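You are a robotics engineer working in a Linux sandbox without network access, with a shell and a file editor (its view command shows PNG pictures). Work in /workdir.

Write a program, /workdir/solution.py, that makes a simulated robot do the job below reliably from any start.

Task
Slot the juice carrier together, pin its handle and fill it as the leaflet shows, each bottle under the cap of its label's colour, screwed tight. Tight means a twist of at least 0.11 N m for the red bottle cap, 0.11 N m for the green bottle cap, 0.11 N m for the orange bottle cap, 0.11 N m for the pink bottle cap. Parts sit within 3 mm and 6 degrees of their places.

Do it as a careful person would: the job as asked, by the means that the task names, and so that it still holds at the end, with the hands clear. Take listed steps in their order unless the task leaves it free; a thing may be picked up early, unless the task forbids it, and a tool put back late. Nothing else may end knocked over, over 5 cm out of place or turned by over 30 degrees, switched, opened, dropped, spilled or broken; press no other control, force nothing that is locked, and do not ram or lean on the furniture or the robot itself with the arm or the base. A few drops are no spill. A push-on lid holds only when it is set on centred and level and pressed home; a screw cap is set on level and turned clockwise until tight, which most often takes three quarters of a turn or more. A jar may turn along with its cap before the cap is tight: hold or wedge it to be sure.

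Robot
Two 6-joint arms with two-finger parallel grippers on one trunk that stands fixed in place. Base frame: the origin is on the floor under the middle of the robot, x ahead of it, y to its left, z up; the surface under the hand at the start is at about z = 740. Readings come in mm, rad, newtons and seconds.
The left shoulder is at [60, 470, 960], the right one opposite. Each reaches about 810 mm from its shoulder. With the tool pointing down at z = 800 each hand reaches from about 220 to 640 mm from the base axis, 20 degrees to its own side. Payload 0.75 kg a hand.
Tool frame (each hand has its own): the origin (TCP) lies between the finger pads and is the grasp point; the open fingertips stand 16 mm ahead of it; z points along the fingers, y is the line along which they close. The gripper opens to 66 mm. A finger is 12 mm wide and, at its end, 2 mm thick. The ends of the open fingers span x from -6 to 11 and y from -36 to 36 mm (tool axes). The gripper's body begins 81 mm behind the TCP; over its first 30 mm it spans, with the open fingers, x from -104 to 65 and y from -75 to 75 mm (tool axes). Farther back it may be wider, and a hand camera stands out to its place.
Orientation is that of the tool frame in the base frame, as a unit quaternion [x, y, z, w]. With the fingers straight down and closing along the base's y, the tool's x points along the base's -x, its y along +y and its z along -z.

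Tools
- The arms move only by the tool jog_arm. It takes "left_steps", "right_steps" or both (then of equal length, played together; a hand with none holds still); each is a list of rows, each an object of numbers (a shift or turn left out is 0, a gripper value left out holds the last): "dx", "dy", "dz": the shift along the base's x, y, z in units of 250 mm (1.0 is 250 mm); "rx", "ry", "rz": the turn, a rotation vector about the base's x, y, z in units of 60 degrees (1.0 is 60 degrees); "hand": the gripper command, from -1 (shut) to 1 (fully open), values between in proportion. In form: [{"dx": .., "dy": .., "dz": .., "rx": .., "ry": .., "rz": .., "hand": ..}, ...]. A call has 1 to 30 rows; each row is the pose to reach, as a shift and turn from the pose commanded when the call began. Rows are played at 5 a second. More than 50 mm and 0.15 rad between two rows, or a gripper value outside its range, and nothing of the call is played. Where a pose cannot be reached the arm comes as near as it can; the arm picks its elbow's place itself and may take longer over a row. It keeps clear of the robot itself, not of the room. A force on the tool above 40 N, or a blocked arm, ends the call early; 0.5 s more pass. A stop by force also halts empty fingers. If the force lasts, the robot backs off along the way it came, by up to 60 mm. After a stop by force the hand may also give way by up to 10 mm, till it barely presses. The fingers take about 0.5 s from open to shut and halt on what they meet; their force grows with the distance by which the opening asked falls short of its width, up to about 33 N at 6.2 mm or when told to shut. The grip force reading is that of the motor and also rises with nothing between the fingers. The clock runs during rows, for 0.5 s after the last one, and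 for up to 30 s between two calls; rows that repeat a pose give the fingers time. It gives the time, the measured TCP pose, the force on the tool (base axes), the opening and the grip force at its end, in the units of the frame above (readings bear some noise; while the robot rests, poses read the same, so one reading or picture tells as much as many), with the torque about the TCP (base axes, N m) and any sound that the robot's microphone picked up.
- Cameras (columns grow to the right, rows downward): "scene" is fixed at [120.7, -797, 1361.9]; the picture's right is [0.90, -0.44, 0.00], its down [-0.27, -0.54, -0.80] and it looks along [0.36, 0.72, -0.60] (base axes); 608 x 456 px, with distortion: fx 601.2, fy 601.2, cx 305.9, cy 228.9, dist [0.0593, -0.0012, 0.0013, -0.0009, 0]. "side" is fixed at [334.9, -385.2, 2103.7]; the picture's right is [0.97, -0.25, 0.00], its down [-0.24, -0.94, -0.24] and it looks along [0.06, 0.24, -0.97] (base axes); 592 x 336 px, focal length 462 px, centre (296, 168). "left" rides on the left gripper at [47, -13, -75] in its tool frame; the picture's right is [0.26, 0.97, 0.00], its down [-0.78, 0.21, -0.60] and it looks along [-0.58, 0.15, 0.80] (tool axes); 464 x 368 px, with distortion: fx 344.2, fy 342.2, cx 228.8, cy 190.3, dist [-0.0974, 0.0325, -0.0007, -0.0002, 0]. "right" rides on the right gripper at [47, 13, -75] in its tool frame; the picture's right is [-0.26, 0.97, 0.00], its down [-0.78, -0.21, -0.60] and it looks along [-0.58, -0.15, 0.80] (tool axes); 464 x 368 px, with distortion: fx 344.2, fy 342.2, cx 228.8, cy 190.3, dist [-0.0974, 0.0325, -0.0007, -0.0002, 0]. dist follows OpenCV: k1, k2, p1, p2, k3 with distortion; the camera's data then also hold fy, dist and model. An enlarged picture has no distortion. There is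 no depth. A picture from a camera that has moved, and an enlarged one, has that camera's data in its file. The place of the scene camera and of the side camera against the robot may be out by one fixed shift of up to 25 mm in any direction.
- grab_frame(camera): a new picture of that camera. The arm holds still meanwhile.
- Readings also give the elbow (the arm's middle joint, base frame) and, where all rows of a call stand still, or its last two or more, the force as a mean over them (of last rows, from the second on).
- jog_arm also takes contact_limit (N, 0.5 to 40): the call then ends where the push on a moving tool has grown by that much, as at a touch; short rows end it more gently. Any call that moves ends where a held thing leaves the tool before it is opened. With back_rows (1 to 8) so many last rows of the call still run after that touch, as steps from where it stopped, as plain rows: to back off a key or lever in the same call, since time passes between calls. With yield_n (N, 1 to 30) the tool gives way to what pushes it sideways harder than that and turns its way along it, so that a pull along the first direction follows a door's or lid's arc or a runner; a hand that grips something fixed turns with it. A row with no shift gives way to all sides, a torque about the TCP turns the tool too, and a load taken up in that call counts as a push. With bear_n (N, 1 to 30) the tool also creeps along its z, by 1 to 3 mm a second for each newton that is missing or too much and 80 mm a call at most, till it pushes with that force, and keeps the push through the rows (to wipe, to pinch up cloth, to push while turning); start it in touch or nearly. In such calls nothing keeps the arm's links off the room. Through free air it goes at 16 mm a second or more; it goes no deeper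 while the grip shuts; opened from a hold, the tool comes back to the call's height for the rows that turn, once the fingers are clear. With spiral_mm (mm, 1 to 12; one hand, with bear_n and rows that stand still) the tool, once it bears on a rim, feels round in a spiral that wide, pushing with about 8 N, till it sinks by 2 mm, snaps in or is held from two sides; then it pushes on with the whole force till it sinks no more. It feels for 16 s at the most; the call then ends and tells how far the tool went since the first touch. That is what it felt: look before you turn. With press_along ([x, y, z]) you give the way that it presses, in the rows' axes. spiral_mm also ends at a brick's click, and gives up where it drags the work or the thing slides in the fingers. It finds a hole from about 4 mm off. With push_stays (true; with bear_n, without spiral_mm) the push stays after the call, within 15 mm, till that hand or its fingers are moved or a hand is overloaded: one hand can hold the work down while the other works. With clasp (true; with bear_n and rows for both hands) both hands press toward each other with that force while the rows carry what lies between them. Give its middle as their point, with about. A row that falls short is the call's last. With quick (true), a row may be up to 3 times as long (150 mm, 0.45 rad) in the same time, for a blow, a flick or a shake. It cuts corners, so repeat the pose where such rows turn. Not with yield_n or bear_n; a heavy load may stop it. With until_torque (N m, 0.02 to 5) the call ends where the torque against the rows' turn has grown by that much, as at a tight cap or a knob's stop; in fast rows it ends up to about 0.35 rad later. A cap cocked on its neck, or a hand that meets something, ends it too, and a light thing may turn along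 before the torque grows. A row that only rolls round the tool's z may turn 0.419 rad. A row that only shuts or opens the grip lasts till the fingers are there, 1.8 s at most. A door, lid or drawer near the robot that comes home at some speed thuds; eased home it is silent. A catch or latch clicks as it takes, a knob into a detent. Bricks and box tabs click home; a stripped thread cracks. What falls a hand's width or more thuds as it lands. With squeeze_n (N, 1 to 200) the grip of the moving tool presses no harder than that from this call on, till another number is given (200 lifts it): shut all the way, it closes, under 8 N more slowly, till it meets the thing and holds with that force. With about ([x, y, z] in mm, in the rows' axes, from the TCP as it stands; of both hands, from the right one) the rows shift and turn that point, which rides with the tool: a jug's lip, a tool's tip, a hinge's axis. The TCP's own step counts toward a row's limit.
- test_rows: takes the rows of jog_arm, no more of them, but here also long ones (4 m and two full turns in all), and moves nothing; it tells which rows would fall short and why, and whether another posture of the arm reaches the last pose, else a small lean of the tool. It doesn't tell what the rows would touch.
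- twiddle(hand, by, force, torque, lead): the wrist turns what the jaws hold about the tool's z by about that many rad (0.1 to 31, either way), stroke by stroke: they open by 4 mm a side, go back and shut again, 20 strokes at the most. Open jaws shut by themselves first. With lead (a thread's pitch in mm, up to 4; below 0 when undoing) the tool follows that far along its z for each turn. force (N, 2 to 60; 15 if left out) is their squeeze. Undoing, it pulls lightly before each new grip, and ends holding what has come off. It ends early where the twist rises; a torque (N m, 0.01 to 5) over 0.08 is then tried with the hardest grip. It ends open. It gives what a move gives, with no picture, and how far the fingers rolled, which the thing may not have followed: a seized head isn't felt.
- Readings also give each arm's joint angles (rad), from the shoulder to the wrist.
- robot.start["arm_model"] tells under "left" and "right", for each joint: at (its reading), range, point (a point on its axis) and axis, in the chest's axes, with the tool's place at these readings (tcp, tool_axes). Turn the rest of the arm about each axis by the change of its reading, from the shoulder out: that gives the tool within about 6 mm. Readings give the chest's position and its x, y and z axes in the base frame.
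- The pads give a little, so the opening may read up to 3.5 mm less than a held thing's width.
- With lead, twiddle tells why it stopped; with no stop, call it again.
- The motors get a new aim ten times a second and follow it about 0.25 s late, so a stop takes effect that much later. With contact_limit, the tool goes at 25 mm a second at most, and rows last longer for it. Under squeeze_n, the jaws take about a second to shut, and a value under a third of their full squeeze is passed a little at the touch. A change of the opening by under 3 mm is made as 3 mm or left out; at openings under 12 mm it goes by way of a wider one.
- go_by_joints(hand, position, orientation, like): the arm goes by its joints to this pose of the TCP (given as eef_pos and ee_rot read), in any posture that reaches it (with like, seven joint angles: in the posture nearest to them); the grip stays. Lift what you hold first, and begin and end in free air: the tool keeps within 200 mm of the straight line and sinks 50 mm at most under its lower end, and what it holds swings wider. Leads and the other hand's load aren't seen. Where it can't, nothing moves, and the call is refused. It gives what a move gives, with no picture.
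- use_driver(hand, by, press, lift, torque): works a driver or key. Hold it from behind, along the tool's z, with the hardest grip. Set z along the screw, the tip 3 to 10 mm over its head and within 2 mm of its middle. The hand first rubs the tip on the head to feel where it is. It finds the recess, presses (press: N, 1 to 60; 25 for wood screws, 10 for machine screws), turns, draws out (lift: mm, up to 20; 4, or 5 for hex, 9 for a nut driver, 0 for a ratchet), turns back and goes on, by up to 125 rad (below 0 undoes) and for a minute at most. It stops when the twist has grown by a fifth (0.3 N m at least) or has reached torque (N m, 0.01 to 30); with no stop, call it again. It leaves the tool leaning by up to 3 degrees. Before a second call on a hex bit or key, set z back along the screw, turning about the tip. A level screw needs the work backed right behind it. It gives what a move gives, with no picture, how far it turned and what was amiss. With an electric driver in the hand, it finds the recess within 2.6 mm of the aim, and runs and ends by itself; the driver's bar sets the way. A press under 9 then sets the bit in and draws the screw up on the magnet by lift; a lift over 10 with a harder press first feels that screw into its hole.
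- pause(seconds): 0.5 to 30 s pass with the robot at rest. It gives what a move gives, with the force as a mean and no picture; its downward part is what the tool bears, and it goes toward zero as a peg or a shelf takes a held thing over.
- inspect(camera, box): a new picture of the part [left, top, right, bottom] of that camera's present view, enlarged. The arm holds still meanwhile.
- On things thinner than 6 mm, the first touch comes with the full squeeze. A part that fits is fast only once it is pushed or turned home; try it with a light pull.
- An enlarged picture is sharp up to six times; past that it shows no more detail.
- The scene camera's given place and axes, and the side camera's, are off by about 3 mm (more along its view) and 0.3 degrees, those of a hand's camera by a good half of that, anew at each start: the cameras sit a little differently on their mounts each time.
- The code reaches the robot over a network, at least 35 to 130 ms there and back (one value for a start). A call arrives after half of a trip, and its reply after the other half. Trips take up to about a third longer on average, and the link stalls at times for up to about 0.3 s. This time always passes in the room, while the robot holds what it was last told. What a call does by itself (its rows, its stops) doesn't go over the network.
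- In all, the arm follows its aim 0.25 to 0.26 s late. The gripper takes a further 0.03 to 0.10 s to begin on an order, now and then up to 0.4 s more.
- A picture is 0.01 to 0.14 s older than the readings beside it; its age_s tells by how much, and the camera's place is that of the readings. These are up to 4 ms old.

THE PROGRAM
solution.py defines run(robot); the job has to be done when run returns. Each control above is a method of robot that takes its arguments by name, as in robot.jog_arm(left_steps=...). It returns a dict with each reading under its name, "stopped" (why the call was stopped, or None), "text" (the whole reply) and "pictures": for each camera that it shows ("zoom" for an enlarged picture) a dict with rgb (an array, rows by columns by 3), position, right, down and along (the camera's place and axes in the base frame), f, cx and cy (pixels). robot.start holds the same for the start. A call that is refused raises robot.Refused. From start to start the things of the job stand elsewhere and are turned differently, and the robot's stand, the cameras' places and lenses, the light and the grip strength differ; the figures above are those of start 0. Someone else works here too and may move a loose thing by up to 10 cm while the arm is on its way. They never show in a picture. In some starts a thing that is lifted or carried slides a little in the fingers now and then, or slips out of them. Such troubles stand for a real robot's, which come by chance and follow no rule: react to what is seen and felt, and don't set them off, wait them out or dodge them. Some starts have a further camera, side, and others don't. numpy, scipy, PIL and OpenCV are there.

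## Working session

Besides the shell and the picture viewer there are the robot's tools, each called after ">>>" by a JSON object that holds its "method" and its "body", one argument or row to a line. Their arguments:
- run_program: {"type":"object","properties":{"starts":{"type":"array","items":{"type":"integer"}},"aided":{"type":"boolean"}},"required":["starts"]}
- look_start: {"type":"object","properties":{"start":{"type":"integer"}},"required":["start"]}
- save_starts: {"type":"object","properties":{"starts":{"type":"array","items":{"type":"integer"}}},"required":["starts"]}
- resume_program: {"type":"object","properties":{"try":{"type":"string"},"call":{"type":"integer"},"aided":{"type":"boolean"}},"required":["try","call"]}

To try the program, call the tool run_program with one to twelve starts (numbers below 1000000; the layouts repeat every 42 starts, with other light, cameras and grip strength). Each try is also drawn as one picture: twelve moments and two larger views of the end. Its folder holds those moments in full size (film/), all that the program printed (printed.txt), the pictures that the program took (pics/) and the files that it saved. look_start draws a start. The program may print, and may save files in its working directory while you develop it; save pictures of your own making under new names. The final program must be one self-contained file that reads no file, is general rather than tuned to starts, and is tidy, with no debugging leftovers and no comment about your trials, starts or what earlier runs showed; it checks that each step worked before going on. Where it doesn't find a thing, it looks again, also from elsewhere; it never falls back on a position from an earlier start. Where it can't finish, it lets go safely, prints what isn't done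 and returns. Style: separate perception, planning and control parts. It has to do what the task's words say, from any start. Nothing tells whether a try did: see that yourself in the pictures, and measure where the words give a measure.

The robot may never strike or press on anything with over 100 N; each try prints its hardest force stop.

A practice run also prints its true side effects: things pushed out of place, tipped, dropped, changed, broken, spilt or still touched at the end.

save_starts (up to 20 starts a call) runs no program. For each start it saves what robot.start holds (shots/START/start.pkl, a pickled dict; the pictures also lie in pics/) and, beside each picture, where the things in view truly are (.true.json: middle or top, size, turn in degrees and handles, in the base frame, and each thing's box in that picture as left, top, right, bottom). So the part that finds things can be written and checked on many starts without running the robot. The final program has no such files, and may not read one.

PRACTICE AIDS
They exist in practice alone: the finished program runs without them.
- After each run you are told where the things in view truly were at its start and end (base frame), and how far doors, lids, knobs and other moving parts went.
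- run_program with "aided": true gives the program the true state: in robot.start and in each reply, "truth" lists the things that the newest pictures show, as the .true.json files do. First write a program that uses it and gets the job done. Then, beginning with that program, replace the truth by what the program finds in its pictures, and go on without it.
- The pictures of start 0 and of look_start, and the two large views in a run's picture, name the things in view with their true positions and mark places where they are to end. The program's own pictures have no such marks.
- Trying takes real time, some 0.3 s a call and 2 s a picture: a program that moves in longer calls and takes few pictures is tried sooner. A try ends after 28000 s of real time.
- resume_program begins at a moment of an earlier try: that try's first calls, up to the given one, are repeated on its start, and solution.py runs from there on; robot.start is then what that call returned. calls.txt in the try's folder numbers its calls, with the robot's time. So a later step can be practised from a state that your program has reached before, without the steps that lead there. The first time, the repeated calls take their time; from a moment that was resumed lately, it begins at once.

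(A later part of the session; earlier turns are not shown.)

View /workdir/v/a.jpg

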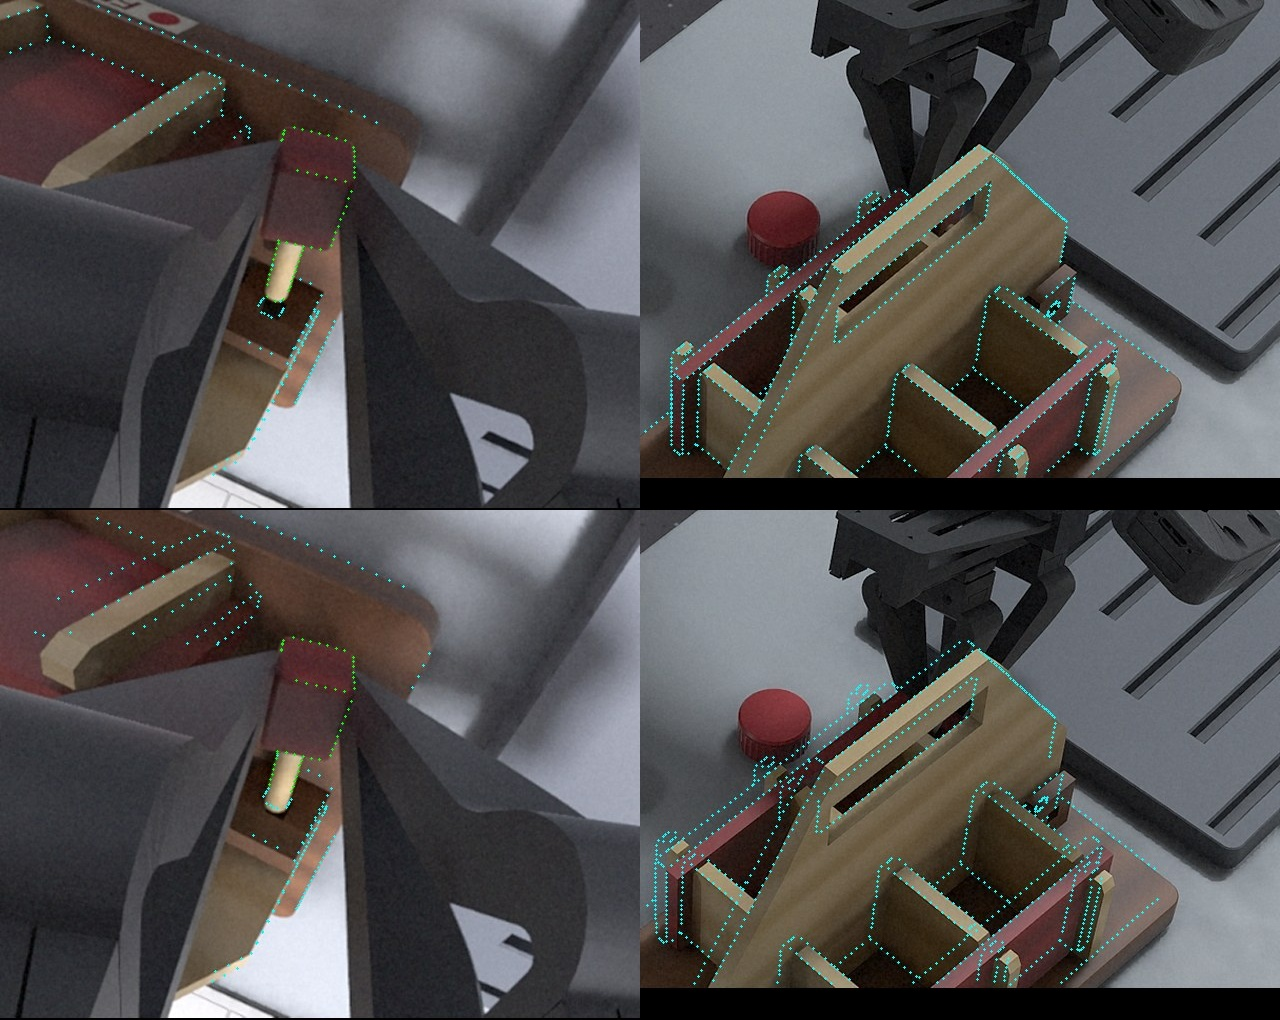

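View /workdir/v/b.jpg

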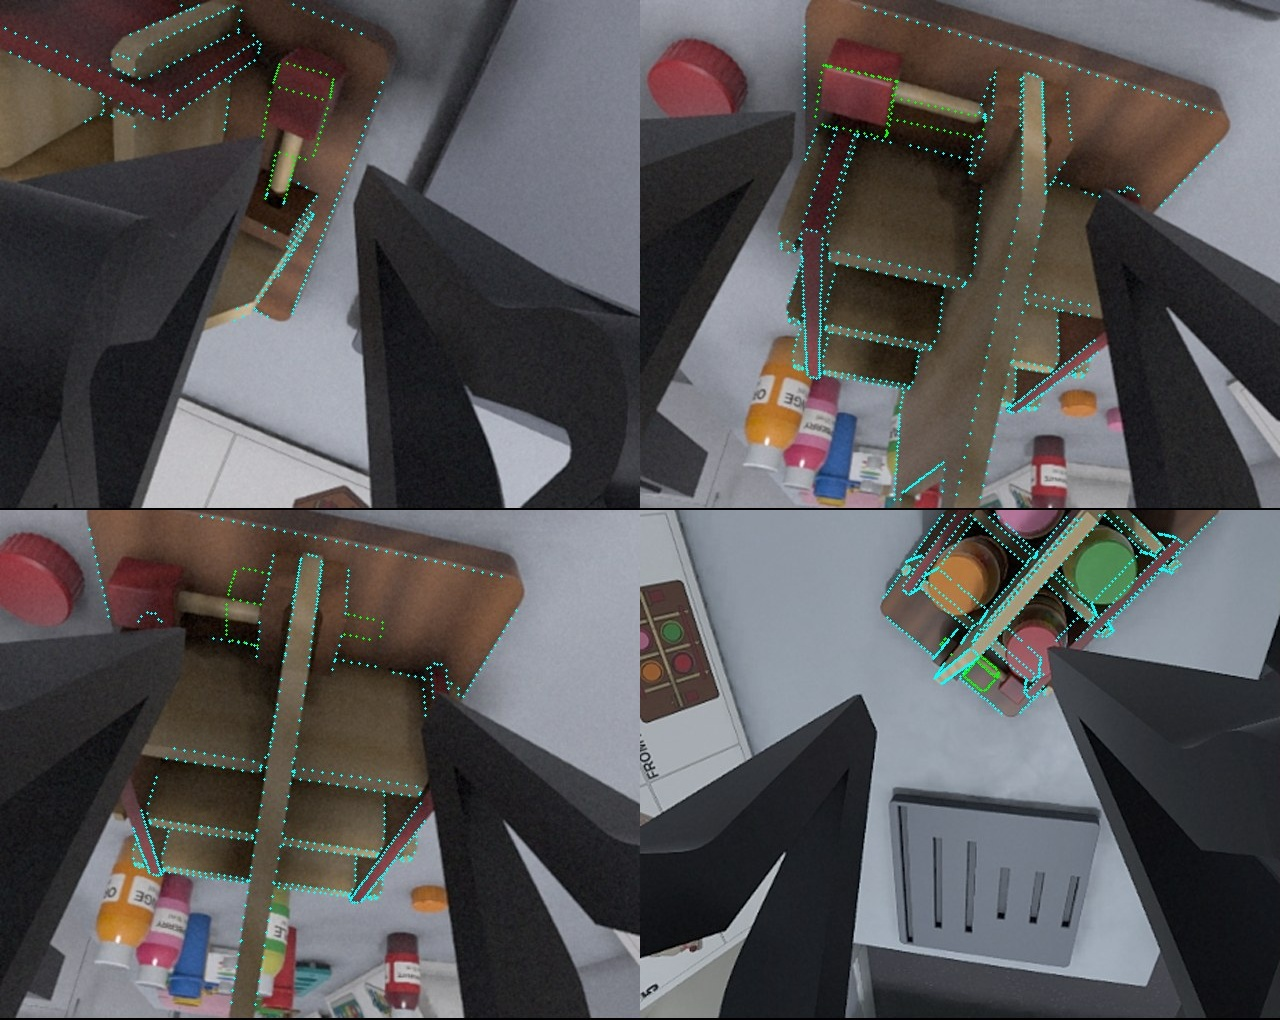

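```bash
cd /workdir; cat src/e_plan.py | sed -n 1,420p
```

```text
from d_find import *
# ======================================================================== planning

PAD = 2.0               # tool x of the middle of the finger pads
TIP = 16.0              # tool z of the fingertips
APPROACH = 45.0         # length of the last straight stretch to a grasp
ROOM = 5.0              # what the hand keeps between itself and loose things
BLOCKED = 4.0           # cost of having to move a loose thing out of the way
FOREARM = 38.0          # radius of the forearm
THICKNESS = {'cross': 6, 'side': 6, 'handle': 6, 'pin': 16, 'bottle': 26, 'cap': 30}


class Scene:
    """What stands on the table, as last seen."""

    def __init__(self, things, front, left):
        self.things, self.front, self.left = things, front, left
        # Only as far as the things of the job stand is the table known to be bare.
        self.right = min(thing.T[1, 3] for thing in things if thing.kind not in ('stranger', 'leaflet')) - 20
        self.carrier = things[0]
        self.cargo, self.pinned = [], []

    def only(self, things):
        """The same table with other things on it."""
        scene = copy.copy(self)
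        scene.things = things
        return scene

    def on_table(self, area):
        """The part of an area that is on the table."""
        return np.clip(area[0], self.front - 20, None), np.clip(area[1], self.right - 100, self.left)

    def all(self, *kinds):
        return [thing for thing in self.things if thing.kind in kinds]

    def fixed(self, but=()):
        return solids([thing for thing in self.things if not thing.loose], but)

    def loose(self, but=()):
        return [thing for thing in self.things if thing.loose and thing not in but]

    def solids(self, but=()):
        return solids(self.things, but)

    def screens(self, but=()):
        """The solids that hide what is behind them."""
        return solids(self.things, list(but) + self.all('stand'))

    def move_carrier(self, T):
        for thing in self.cargo:
            thing.T = T @ inv(self.carrier.T) @ thing.T
        self.carrier.T = T

    def move(self, thing, T):
        if thing is self.carrier:
            self.move_carrier(T)
        thing.T = T

    def load(self, thing):
        """Notes that a thing is now in the carrier and goes where that goes."""
        thing.loose = False
        self.cargo.append(thing)

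    def unload(self, thing):
        thing.loose = thing.kind in LOOSE
        self.cargo = [other for other in self.cargo if other is not thing]

    def build_in(self, thing, place):
        """Makes a thing that is home a part of the carrier."""
        self.things.remove(thing)
        self.cargo.remove(thing)
        self.carrier.shape = self.carrier.shape.plus(thing.shape, place)

    def pins_left(self):
        return [pin for pin in self.all('pin') if pin not in self.pinned]

    def first(self, kind, colour=None):
        return next(thing for thing in self.things if (thing.kind, thing.colour) == (kind, colour))


def clearance(parts, poses, obstacles, enough=20.0):
    """Least distance from obstacles of solids that ride at each of the poses, up to enough."""
    shape, poses = poses.shape[:-2], poses.reshape(-1, 4, 4)
    R, p = poses[:, :3, :3], poses[:, :3, 3]
    least = np.full(len(poses), float(enough))
    for part in parts:
        centres = R @ part.centre + p
        for obstacle in obstacles:
            near = np.flatnonzero((obstacle.distance(centres) < part.radius + enough) & (least > -3))
            if not len(near):
                continue
            normals = obstacle.planes[:, :3] @ R[near]
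            offsets = (p[near] @ obstacle.planes[:, :3].T + obstacle.planes[:, 3])[..., None]
            close = (normals @ part.corners.T + offsets).min(2).max(1) < least[near]
            near, normals, offsets = near[close], normals[close], offsets[close]
            edges = (normals @ part.points.T + offsets).max(1).min(1) - part.growth
            corners = part.distance((obstacle.corners - p[near, None]) @ R[near]).min(1) - obstacle.growth
            least[near] = np.minimum(least[near], np.minimum(edges, corners))
    return least.reshape(shape)


def height_of(parts, poses):
    """How far the lowest corner of the solids is above the table."""
    return np.min([(poses[..., 2, :3] @ part.corners.T).min(-1) - part.growth for part in parts], 0) \
        + poses[..., 2, 3] - TABLE


def risk(chain, poses, width, fixed, loose):
    """Cost of having the gripper at each pose: strain, narrow gaps, and loose things in the way."""
    parts = gripper(width)
    cost = np.where(height_of(parts, poses) > 1, chain.strain(poses), np.inf)
    ok = np.isfinite(cost)
    room, elbow_room = clearance(parts, poses[ok], fixed, 12), clearance(parts, poses[ok], loose, 15)
    forearm = chain.forearm(poses[ok])
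    low = forearm[..., 2].min(0) < TABLE + DECK + HANDLE_TOP + FOREARM + 10
    for hull in fixed if low.any() else []:
        room[low] = np.minimum(room[low], hull.distance(forearm[:, low]).min(0) - FOREARM)
    cost[ok] += np.where(room > -1, 2 * np.exp(-room / 2.5), np.inf)
    cost[ok] += BLOCKED * np.exp((ROOM - elbow_room).clip(None, 0) / 2.5)
    return cost


def in_the_way(sweeps, things):
    """The things that the hand comes too near to; a sweep is an opening of the fingers and a row of tool poses."""
    return [thing for thing in things
            if any(clearance(gripper(width), poses, thing.hulls(), ROOM).min() < ROOM for width, poses in sweeps)]


def swept_by(sweeps):
    return [hull.moved(T) for width, poses in sweeps for hull in gripper(width) for T in poses[::max(2, len(poses) // 4)]]


def grip_at(point, tilt, flip, beyond, azimuth=0.0):
    """Tool pose, in a thing's frame, with the pads on a point and the fingertips somewhat beyond it."""
    return shift(point) @ pointing(azimuth, tilt * DEG, flip * np.pi) @ shift(-PAD, 0, beyond - TIP)


def grips(kind, far=True):
    """The ways to hold a kind of thing, and their costs; the far ones only serve to bring it nearer.

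    The fingers close along the thing's y.  A pin whose head cannot be reached so is taken by its shaft or its ends.
    """
    points, tilts, beyond = {
        'cross': ([(s, 0, WALL - 9) for s in (-26, 26)], (0, 10, 20, 30, 40), 9),
        'side': ([(s, 0, WALL - 7) for s in (-32, -25, -18)], (0, 15, 25, 30, 35, 40), 7),
        'handle': ([(s, 0, HANDLE_TOP - 9) for s in (-22, 0)], (0, 15, 30, 45), 12),
        'pin': ([(0, 0, 2)], (-30, -15, 0, 15, 30), 5),
        'bottle': ([(0, 0, BOTTLE_TOP - 7)], (0, 12, 20, 28, 36, 45), 6),
        'cap': ([(0, 0, 10)], (0, 12, 20, 28, 36), 5)}[kind]
    options = [(*option, beyond, 0, 0) for option in itertools.product(points, tilts, (0, 1))]
    steep = {'pin': (-50, -45, -40, 40, 45, 50), 'bottle': (55, 60), 'cap': (41, 46, 50)}.get(kind, ())
    options += [(points[0], tilt, 0, beyond, 0, 0) for tilt in steep if far]
    if kind == 'pin':
        options += [((PIN_SHAFT, 0, .5), tilt, 0, 3.5, 0, 1) for tilt in steep[:3]]
        options += [((PIN_SHAFT / 2, 0, 1), tilt, 0, 3.5, way * np.pi / 2, 1.2)
                    for way in (-1, 1) for tilt in (28, *steep[3:])]
    return (np.array([grip_at(*option[:-1]) for option in options]),
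            np.array([(tilt / 42) ** 2 + (point[0] / 70) ** 2 + .15 * flip + extra
                      for point, tilt, flip, *_, extra in options]))


def pads_of(grips):
    """Where the pads bear on a thing."""
    return (grips @ [PAD, 0, TIP - 4, 1])[..., :3]


def span_of(kind, grip):
    """How far apart a thing keeps the fingers in a grip."""
    if kind == 'pin' and abs(grip[0, 1]) > .7:
        return PIN_HEAD + PIN_SHAFT
    return 6 if kind == 'pin' and pads_of(grip)[0] > PIN_SHAFT / 2 + 4 else THICKNESS[kind]


def likenesses(kind):
    """The turns about its upright axis that leave a thing the same."""
    count = 16 if kind in ROUND else 1 if kind == 'pin' else 2
    return np.array([spin(Z * 2 * np.pi * k / count) for k in range(count)])


class Berth:
    """Where a thing is to go and the way there.

    Stations are (distance, pose of the thing against its goal), from the goal outward.
    The thing may be let go at the first few of them.  Nearer than the mouth, it may touch;
    nearer than the throat, its own notches begin to take hold.
    Where not every grip will do, the holds are those that will, and their costs.
    """

    def __init__(self, goals, stations, stops=1, mouth=0.0, throat=0.0, costs=0.0, holds=None):
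        self.goals, self.costs = np.reshape(goals, (-1, 4, 4)), np.ravel(costs)
        self.distances, self.offsets = np.array([d for d, _ in stations]), np.array([T for _, T in stations])
        self.stops, self.mouth, self.throat, self.holds = stops, mouth, throat, holds

    @staticmethod
    def from_above(goals, heights, **options):
        return Berth(goals, [(height, shift(0, 0, height)) for height in heights], **options)

    def offset(self, distance):
        k = np.clip(np.searchsorted(self.distances, distance) - 1, 0, len(self.distances) - 2)
        near, far = self.distances[k:k + 2]
        return between(self.offsets[k], self.offsets[k + 1], (distance - near) / (far - near))


def berth_for(kind, host, place):
    """The berth of a part at its place in the carrier, or of a cap on its bottle; these keep off the handle."""
    goal = host @ place
    if kind == 'pin':
        goal = goal @ shift(-PIN_SHORT, 0, 0) @ rolled(place, PIN_ROLL)
        stations = [(distance, shift(-distance, 0, 0)) for distance in (0, 7, 14, 23)]
        return Berth(goal, stations, mouth=PIN_SHAFT - PIN_SHORT, holds=(PIN_GRIP[None], np.zeros(1)))
    mouth = 8 if kind in ('cross', 'cap') else WALL
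    if kind in ROUND:
        stations = [(height, shift(0, 0, height)) for height in (0, mouth / 2, mouth, mouth + 8)]
        stations.append((mouth + 20, shift(-12, 0, mouth + 20)))
        return Berth(goal, stations, mouth=mouth, holds=grips(kind, far=False))
    heights = {'side': (0, 6, 12, 17, 30, 45)}.get(kind, (0, mouth / 2, mouth)) + (mouth + 13,)
    return Berth.from_above(goal, heights, stops=4 if kind == 'side' else 1, mouth=mouth, throat=31 * (kind != 'cross'))


Transfer = collections.namedtuple('Transfer', 'cost side grip likeness opening lean goal turn short sweeps')


def approaches(kind, span):
    """Openings of the fingers round a thing, leans of the hand, and their costs.

    A lean, which is a rotation vector, keeps the hand off the thing's neighbours or lets it reach farther.
    """
    plain = [(span + play, np.zeros(3), cost) for play, cost in ((16, 0), (10, .15), (6, .4))]
    leans = {('side', 6): [(12, 6 * X, .7)],
             ('pin', 16): [(28, 12 * X, .8), (28, 24 * X, 1.4), (32, 15 * Z, .7), (34, 28 * Z, 1.2), (34, 36 * Z, 2.2)],
             ('pin', 6): [(20, 15 * Z, .7), (24, 30 * Z, 1.2), (28, 42 * Z, 1.8)],
             ('pin', PIN_HEAD + PIN_SHAFT): [(span + 14, 9 * Z, .9)],
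             ('bottle', span): [(span + 12, 8 * Z, .3)], ('cap', span): [(span + 12, 8 * Z, .3)]}.get((kind, span), [])
    return plain + [(width, way * lean * DEG, cost) for width, lean, cost in leans for way in (-1, 1)]


def leant(kind, grips, lean):
    """Grips with the hand leant about the upper edge of a side board, or about the spot where it takes a thing."""
    pivots = pads_of(grips) * X * (kind == 'pin') + Z * (WALL - 10) * (kind == 'side')
    grips = spin(lean) @ grips
    grips[..., :3, 3] += pivots - pivots @ rot(lean).T + Z * 7 * abs(lean[0]) * (kind == 'pin')
    return grips


def pick_path(tools):
    return np.array([tools @ shift(0, 0, -back) for back in (0, 15, 30, APPROACH)] + [shift(0, 0, 25) @ tools])


def pick_costs(scene, chain, thing, holds):
    """For each likeness of a thing and each grip: the cost of taking it, and the approach for that."""
    frames, chain = (thing.T @ likenesses(thing.kind))[:, None], chain.stretched() if thing.loose else chain
    fixed, loose = scene.fixed([thing]), solids(scene.loose([thing]))
    spans = np.array([span_of(thing.kind, hold) for hold in holds])
    least, ways = np.zeros((len(frames), len(holds))), np.zeros((len(frames), len(holds)), int)
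    for span in set(spans):
        costs = [risk(chain, pick_path(frames @ leant(thing.kind, holds[spans == span], lean)), width, fixed, loose)
                 .max(0) + extra for width, lean, extra in approaches(thing.kind, span)]
        least[:, spans == span], ways[:, spans == span] = np.min(costs, 0), np.argmin(costs, 0)
    return least, ways


def ease(scene, chains, thing):
    """The least cost of taking a thing."""
    holds, costs = grips(thing.kind)
    return min((pick_costs(scene, chain, thing, holds)[0] + costs).min() for chain in chains.values())


def plan_transfer(scene, chains, thing, berth, held=None):
    """The best way to take a thing to a berth in one grip, which may be one that holds it already; or None."""
    holds, hold_costs = berth.holds or grips(thing.kind) if held is None else (held[None], np.zeros(1))
    turns = likenesses(thing.kind)
    stations = (berth.goals[:, None] @ berth.offsets[:, None, None] @ turns).reshape(len(berth.offsets), -1, 4, 4)
    goal_costs = np.repeat(berth.costs + np.zeros(len(berth.goals)), len(turns))
    fixed, loose = scene.fixed([thing]), scene.loose([thing])
    best = None
    for side, chain in chains.items():
        picks, ways = pick_costs(scene, chain, thing, holds) if held is None else np.zeros((2, 1, 1), int)
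        for g in np.argsort(picks.min(0) + hold_costs):
            k = picks[:, g].argmin()
            if not picks[k, g] + hold_costs[g] < (best.cost if best else np.inf):
                break
            path, span = stations @ holds[g], span_of(thing.kind, holds[g])
            carrying, release = risk(chain, path, span, fixed, solids(loose)), span + 6
            costs = np.maximum(np.maximum.accumulate(carrying[::-1])[::-1][:berth.stops],
                               risk(chain, pick_path(path[:berth.stops])[:3], release, fixed, solids(loose)).max(0))
            costs = costs + .05 * berth.distances[:berth.stops, None] + goal_costs
            stop, j = np.unravel_index(costs.argmin(), costs.shape)
            cost = picks[k, g] + hold_costs[g] + costs[stop, j]
            if cost < (best.cost if best else np.inf):
                opening, lean, _ = approaches(thing.kind, span)[ways[k, g]]
                tool = thing.T @ turns[k] @ leant(thing.kind, holds[g], lean)
                sweeps = [(opening, pick_path(tool)), (release, path[stop:, j]), (release, pick_path(path[stop, j]))]
                best = Transfer(cost, side, holds[g], turns[k], opening, lean, berth.goals[j // len(turns)],
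                                turns[j % len(turns)], berth.distances[stop], sweeps)
    return best


def free_places(scene, thing, keep_out, sweeps):
    """Places (x, y, yaw) on bare parts of the table for a loose thing, its poses there, and the room to spare."""
    is_pin = thing.kind == 'pin'
    yaws = np.arange(12 if is_pin else 1) * 30 * DEG
    places = grid((scene.front + 40, 700), (scene.right, scene.left - 45), 14, yaws)
    poses = np.array([flat(*place, TABLE + 8 * is_pin) for place in places])
    middles = (poses @ [12 * is_pin, 0, 0, 1])[:, :3] * [1, 1, 0]
    room = np.full(len(places), np.inf)
    for hulls, spare in [(keep_out, 10)] + [(other.hulls(), 18) for other in scene.things if other is not thing]:
        for hull in hulls:
            tall = 18 * (hull.corners[:, 2].max() > TABLE + 45) + 10 * (thing.kind == 'bottle')
            for z in (10, 45):
                room = np.minimum(room, hull.distance(middles + (TABLE + z) * Z) - 20 - spare - tall)
    for hull in swept_by(sweeps):
        for z in np.arange(10, thing.shape.corners[:, 2].max() + 15, 20):
            room = np.minimum(room, hull.distance(middles + (TABLE + z) * Z) - 38)
    return places[room > 0], poses[room > 0], room[room > 0]


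def plan_parking(scene, chains, thing, takers, keep_out=(), sweeps=(), grip=None, count=10):
    """A berth on bare parts of the table from where one of the takers can fetch a thing with ease."""
    places, poses, room = free_places(scene, thing, keep_out, sweeps)
    (holds, hold_costs), turns = grips(thing.kind), likenesses(thing.kind)[::2]
    fixed, loose, width = scene.fixed([thing]), solids(scene.loose([thing])), THICKNESS[thing.kind] + 10
    fetches = poses[:, None] @ turns @ (holds[4] if grip is None else grip)
    taking = np.min([chains[side].strain(fetches).min(1) for side in takers], 0)
    brink = np.minimum(places[:, 0] - scene.front, scene.left - places[:, 1]) - 40
    costs = taking + np.exp(-room / 20) + np.linalg.norm(poses[:, :3, 3] - thing.T[:3, 3], axis=1) / 600
    costs += (1.2 if thing.kind == 'bottle' else .5) * np.exp(-brink / 30)
    rows = np.flatnonzero(np.isfinite(costs))
    giving = []
    for chain in chains.values():
        picks = pick_costs(scene, chain, thing, holds)[0].min(0) + hold_costs
        for g in np.flatnonzero(np.isfinite(picks)):
            giving += [(chain, hold, picks[g], picks[g] + chain.strain(poses[rows] @ hold)) for hold in turns @ holds[g]]
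    if not giving or not len(rows):
        return None
    guesses = np.array([guess for *_, guess in giving])
    order = np.argsort(costs[rows] + guesses.min(0))[:400]
    rows, choices = rows[order], guesses.argmin(0)[order]
    costs = costs[rows] - taking[rows]
    costs += np.min([risk(chains[side], fetches[rows], width, fixed + list(keep_out), loose).min(1) for side in takers], 0)
    for choice in set(choices):
        chain, hold, pick, _ = giving[choice]
        path = pick_path(poses[rows[choices == choice]] @ hold)
        costs[choices == choice] += pick + risk(chain, path, width, fixed, loose).max(0)
    found = peaks(places[rows], 1 / costs, 0, 20, count)
    goals = [flat(*place, poses[0, 2, 3]) for place, _ in found]
    return goals and Berth.from_above(goals, (0, 15, 35), costs=[.5 / score for _, score in found])


Reach = collections.namedtuple('Reach', 'cost side choice sweeps')


def plan_reach(scene, chains, paths, widths, costs, but=()):
    """The best of several ways, each a row of tool poses with the fingers that wide, and its arm; or None."""
    fixed, loose, best = scene.fixed(but), scene.loose(but), None
    for side, chain in chains.items():
        totals = costs + np.max([risk(chain, paths[:, k], width, fixed, solids(loose))
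                                 for k, width in enumerate(widths)], 0)
        if totals.min() < (best.cost if best else np.inf):
            best = Reach(totals.min(), side, totals.argmin(), [(max(widths), paths[totals.argmin()])])
    return best


def tap_paths(board):
    """Ways to bring the shut fingertips down on the higher end of a board."""
    x = 26 * np.sign(board.T[2, 0] + 1e-9) * (board.kind == 'cross' or abs(board.T[2, 0]) > DEG)
    top = apply(board.T, [x, 0, HANDLE_TOP if board.kind == 'handle' else WALL])
    options = list(itertools.product((-1, 1), (0, 15, 30), (0, 1)))
    tools = np.array([grip_at(top, tilt, flip, 0, yaw_of(board.T) + way * np.pi / 2) for way, tilt, flip in options])
    return (np.array([[shift(0, 0, height) @ tool for height in (40, 15, 0)] for tool in tools]),
            np.array([(tilt / 25) ** 2 for _, tilt, _ in options]))


# ------------------------------------------------------------------------ pins

PIN_SHORT = 13.0        # how far a pin still sticks out when the hand lets it go
PIN_CAUGHT = 5.0        # how much more of it may do so if the handle holds it up
PIN_ROLL = 19 * DEG     # the roll that keeps the fingers clear of the boards meanwhile
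PIN_GRIP = grip_at((-2, 0, 3), 10, 0, 5)
PIN_SPAN = 2 * FORK_Y + PIN_HEAD        # over the fork and the head of a pin that is home
SQUEEZES = [(20, 0), (30, 0), (42, 0), (30, 1), (42, 1)]       # tilt and flip of the tool


def rolled(place, angle):
    """A roll of a pin that leans the hand on it away from the middle of the carrier."""
    return spin(X * np.sign(place[0, 3]) * angle)


def squeezing(place, choice, middle, above):
    """Tool pose against the carrier with the fingers astride fork and pin, their tips above its axis."""
    tilt, flip = SQUEEZES[choice]
    return grip_at((place[0, 3], middle, PIN_Z), tilt, flip, -above, np.pi * (place[0, 3] > 0))


def squeeze_paths(place):
    """Ways to squeeze a pin home, against the carrier: paths, widths and costs."""
    paths = [[squeezing(place, choice, middle, above) for middle, above in ((-18, APPROACH), (-18, 20), (-18, 0), (-10, 4))]
             for choice in range(len(SQUEEZES))]
    return np.array(paths), (66, 66, 66, 52), np.array([(tilt / 45) ** 2 + .15 * flip for tilt, flip in SQUEEZES])


def square_paths(place):
    """The way to roll a pin that is home by its head, against the carrier: paths, widths and costs."""
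    path = [place @ rolled(place, roll) @ grip_at((-2, 0, 5), 10, 0, 4.3) @ shift(0, 0, -back)
            for roll, back in ((PIN_ROLL, APPROACH), (PIN_ROLL, 15), (PIN_ROLL, 0), (2 * DEG, 0), (2 * DEG, 20))]
    return np.array([path]), (24, 24, 24, 17, 17), np.zeros(1)


# ------------------------------------------------------------------------ caps

Stroke = collections.namedtuple('Stroke', 'cost side rim top start sweep')
CAP_SET = BOTTLE_TOP - 8        # height of a cap's rim above its bottle's foot when it is set on
CAP_DOWN = BOTTLE_TOP - 10.5    # and when it is screwed down
THREAD = 2.75 / (2 * np.pi)     # mm that it sinks per rad
RIM_OPENING, TOP_OPENING = 37.0, 22.0


def rim_grip(tilt, flip):
    return grip_at((0, 0, 8), tilt, flip, 8)
```

```bash
cd /workdir; for r in runs/04[12]_start*; do echo -n "$r: "; grep -E "^pin off|^MISFIT pin" $r/log.txt | awk '/pin off/{printf "%s ", $0; f=1; next} f{printf "-> %s | ", $0; f=0}' | sed 's/MISFIT pin//g; s/pin off//g'; echo; done
```

```text
runs/041_start42:  [-2.1  0.5  0.3] ->  [-17.7 0.5 -0.1 | -23.1 0.0 0.1] |  [ 0.6 -0.3  0.1] ->  [-12.5 -0.5 0.2 | 19.7 -0.3 0.6] | 
runs/041_start52: 
runs/041_start53:  [-1.5  0.3 -1.3] ->  [-18.2 0.2 0.5 | -16.2 -0.2 0.4] |  [-13.1   1.3  -1.9]  [-9.8  3.8  1. ]  [-2.  0. -0.] ->  [-12.1 0.1 1.0 | 16.5 0.4 -0.3] | 
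runs/041_start54:  [ 0.1 -0.1 -0.9] ->  [-13.9 -0.1 0.7 | -17.2 1.1 0.6] |  [-12.2   0.6  -2.2]  [-9.   0.5 -1.8] ->  [-25.5 0.0 0.5 | 1.4 -0.2 -0.5] | 
runs/041_start55:  [-4.4  0.4  0.4] ->  [-21.5 0.2 1.4 | -14.7 -0.1 0.6] |  [ 0.1  0.6 -1.4] ->  [-14.8 0.3 -0.2 | 19.4 -0.4 0.4] | 
runs/041_start56:  [ 1.2 -0.1 -0. ] ->  [-14.8 0.3 0.2 | -17.8 -0.5 0.1] |  [-1.3 -0.1 -0.4] ->  [-14.2 0.4 -1.0 | 15.7 -1.4 -0.4] | 
runs/041_start61:  [-2.2 -0.6 -1.5] ->  [-15.2 -0.5 1.2 | -11.2 0.0 0.9] |  [-3.5  0.7  0.1] ->  [-15.6 0.2 0.4 | 9.7 0.7 -0.0] | 
runs/042_start52:  [-1.  -0.3 -0.3] ->  [-16.4 -0.1 0.1 | -13.1 0.4 0.1] |  [-2.   0.3 -1.5] ->  [-15.7 0.3 1.4 | 20.5 -0.1 -0.3] | 
runs/042_start55:  [-2.1 -0.8 -0.2] ->  [-19.2 -0.4 1.4 | -8.8 -0.2 0.2] |  [-0.4  0.8 -0.8] ->  [-16.6 0.1 0.5 | 13.3 -0.6 0.3] | 
runs/042_start59:  [-2.3  0.3  0.4] ->  [-18.3 0.4 0.2 | -20.7 -0.1 0.1] |  [ 0.5  0.5 -0.9] ->  [-12.8 0.2 -0.0 | 19.8 -0.7 0.1] | 
runs/042_start64:  [-7.  -0.4 -3.1] ->  [-25.4 0.3 2.8 | -16.2 0.3 1.2] |  [-12.8   2.3  -1.6]  [-9.   0.7 -2.4] ->  [-25.4 0.4 1.3 | 8.1 -0.2 -0.5] | 
runs/042_start65:  [-0.8 -0.4 -0.1] ->  [-14.9 -0.2 -0.3 | -16.8 -0.1 -0.2] |  [-4.1  0.2  0.1] ->  [-17.5 0.2 1.4 | 26.1 -0.2 0.2] | 
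runs/042_start66:  [ 0.2 -1.1 -2.1] ->  [-13.8 0.3 1.5 | -20.5 0.2 0.6] | 
runs/042_start67:  [-2.6 -0.2 -0.5] ->  [-16.9 -0.4 0.1 | -12.9 0.6 0.1] |  [-0.8  0.6  0. ] ->  [-14.5 0.3 0.3 | 16.5 0.1 0.9] | 
```

```bash
cd /workdir; cat > mm.py <<'E'
import cv2,numpy as np,sys
run=sys.argv[1];ks=sys.argv[2:]
ims=[]
for k in ks:
    a,_,b=k.partition(':');im=cv2.imread(f'runs/{run}/d{int(a):03d}.jpg');b=int(b or 0);ims.append(im[:,640*b:640*b+640])
while len(ims)%2: ims.append(np.zeros_like(ims[0]))
cv2.imwrite('v/a.jpg',np.vstack([np.hstack(ims[i:i+2]) for i in range(0,len(ims),2)]))
E
python mm.py 042_start66 42 47 50 46:1
```

```text
(no output)
```

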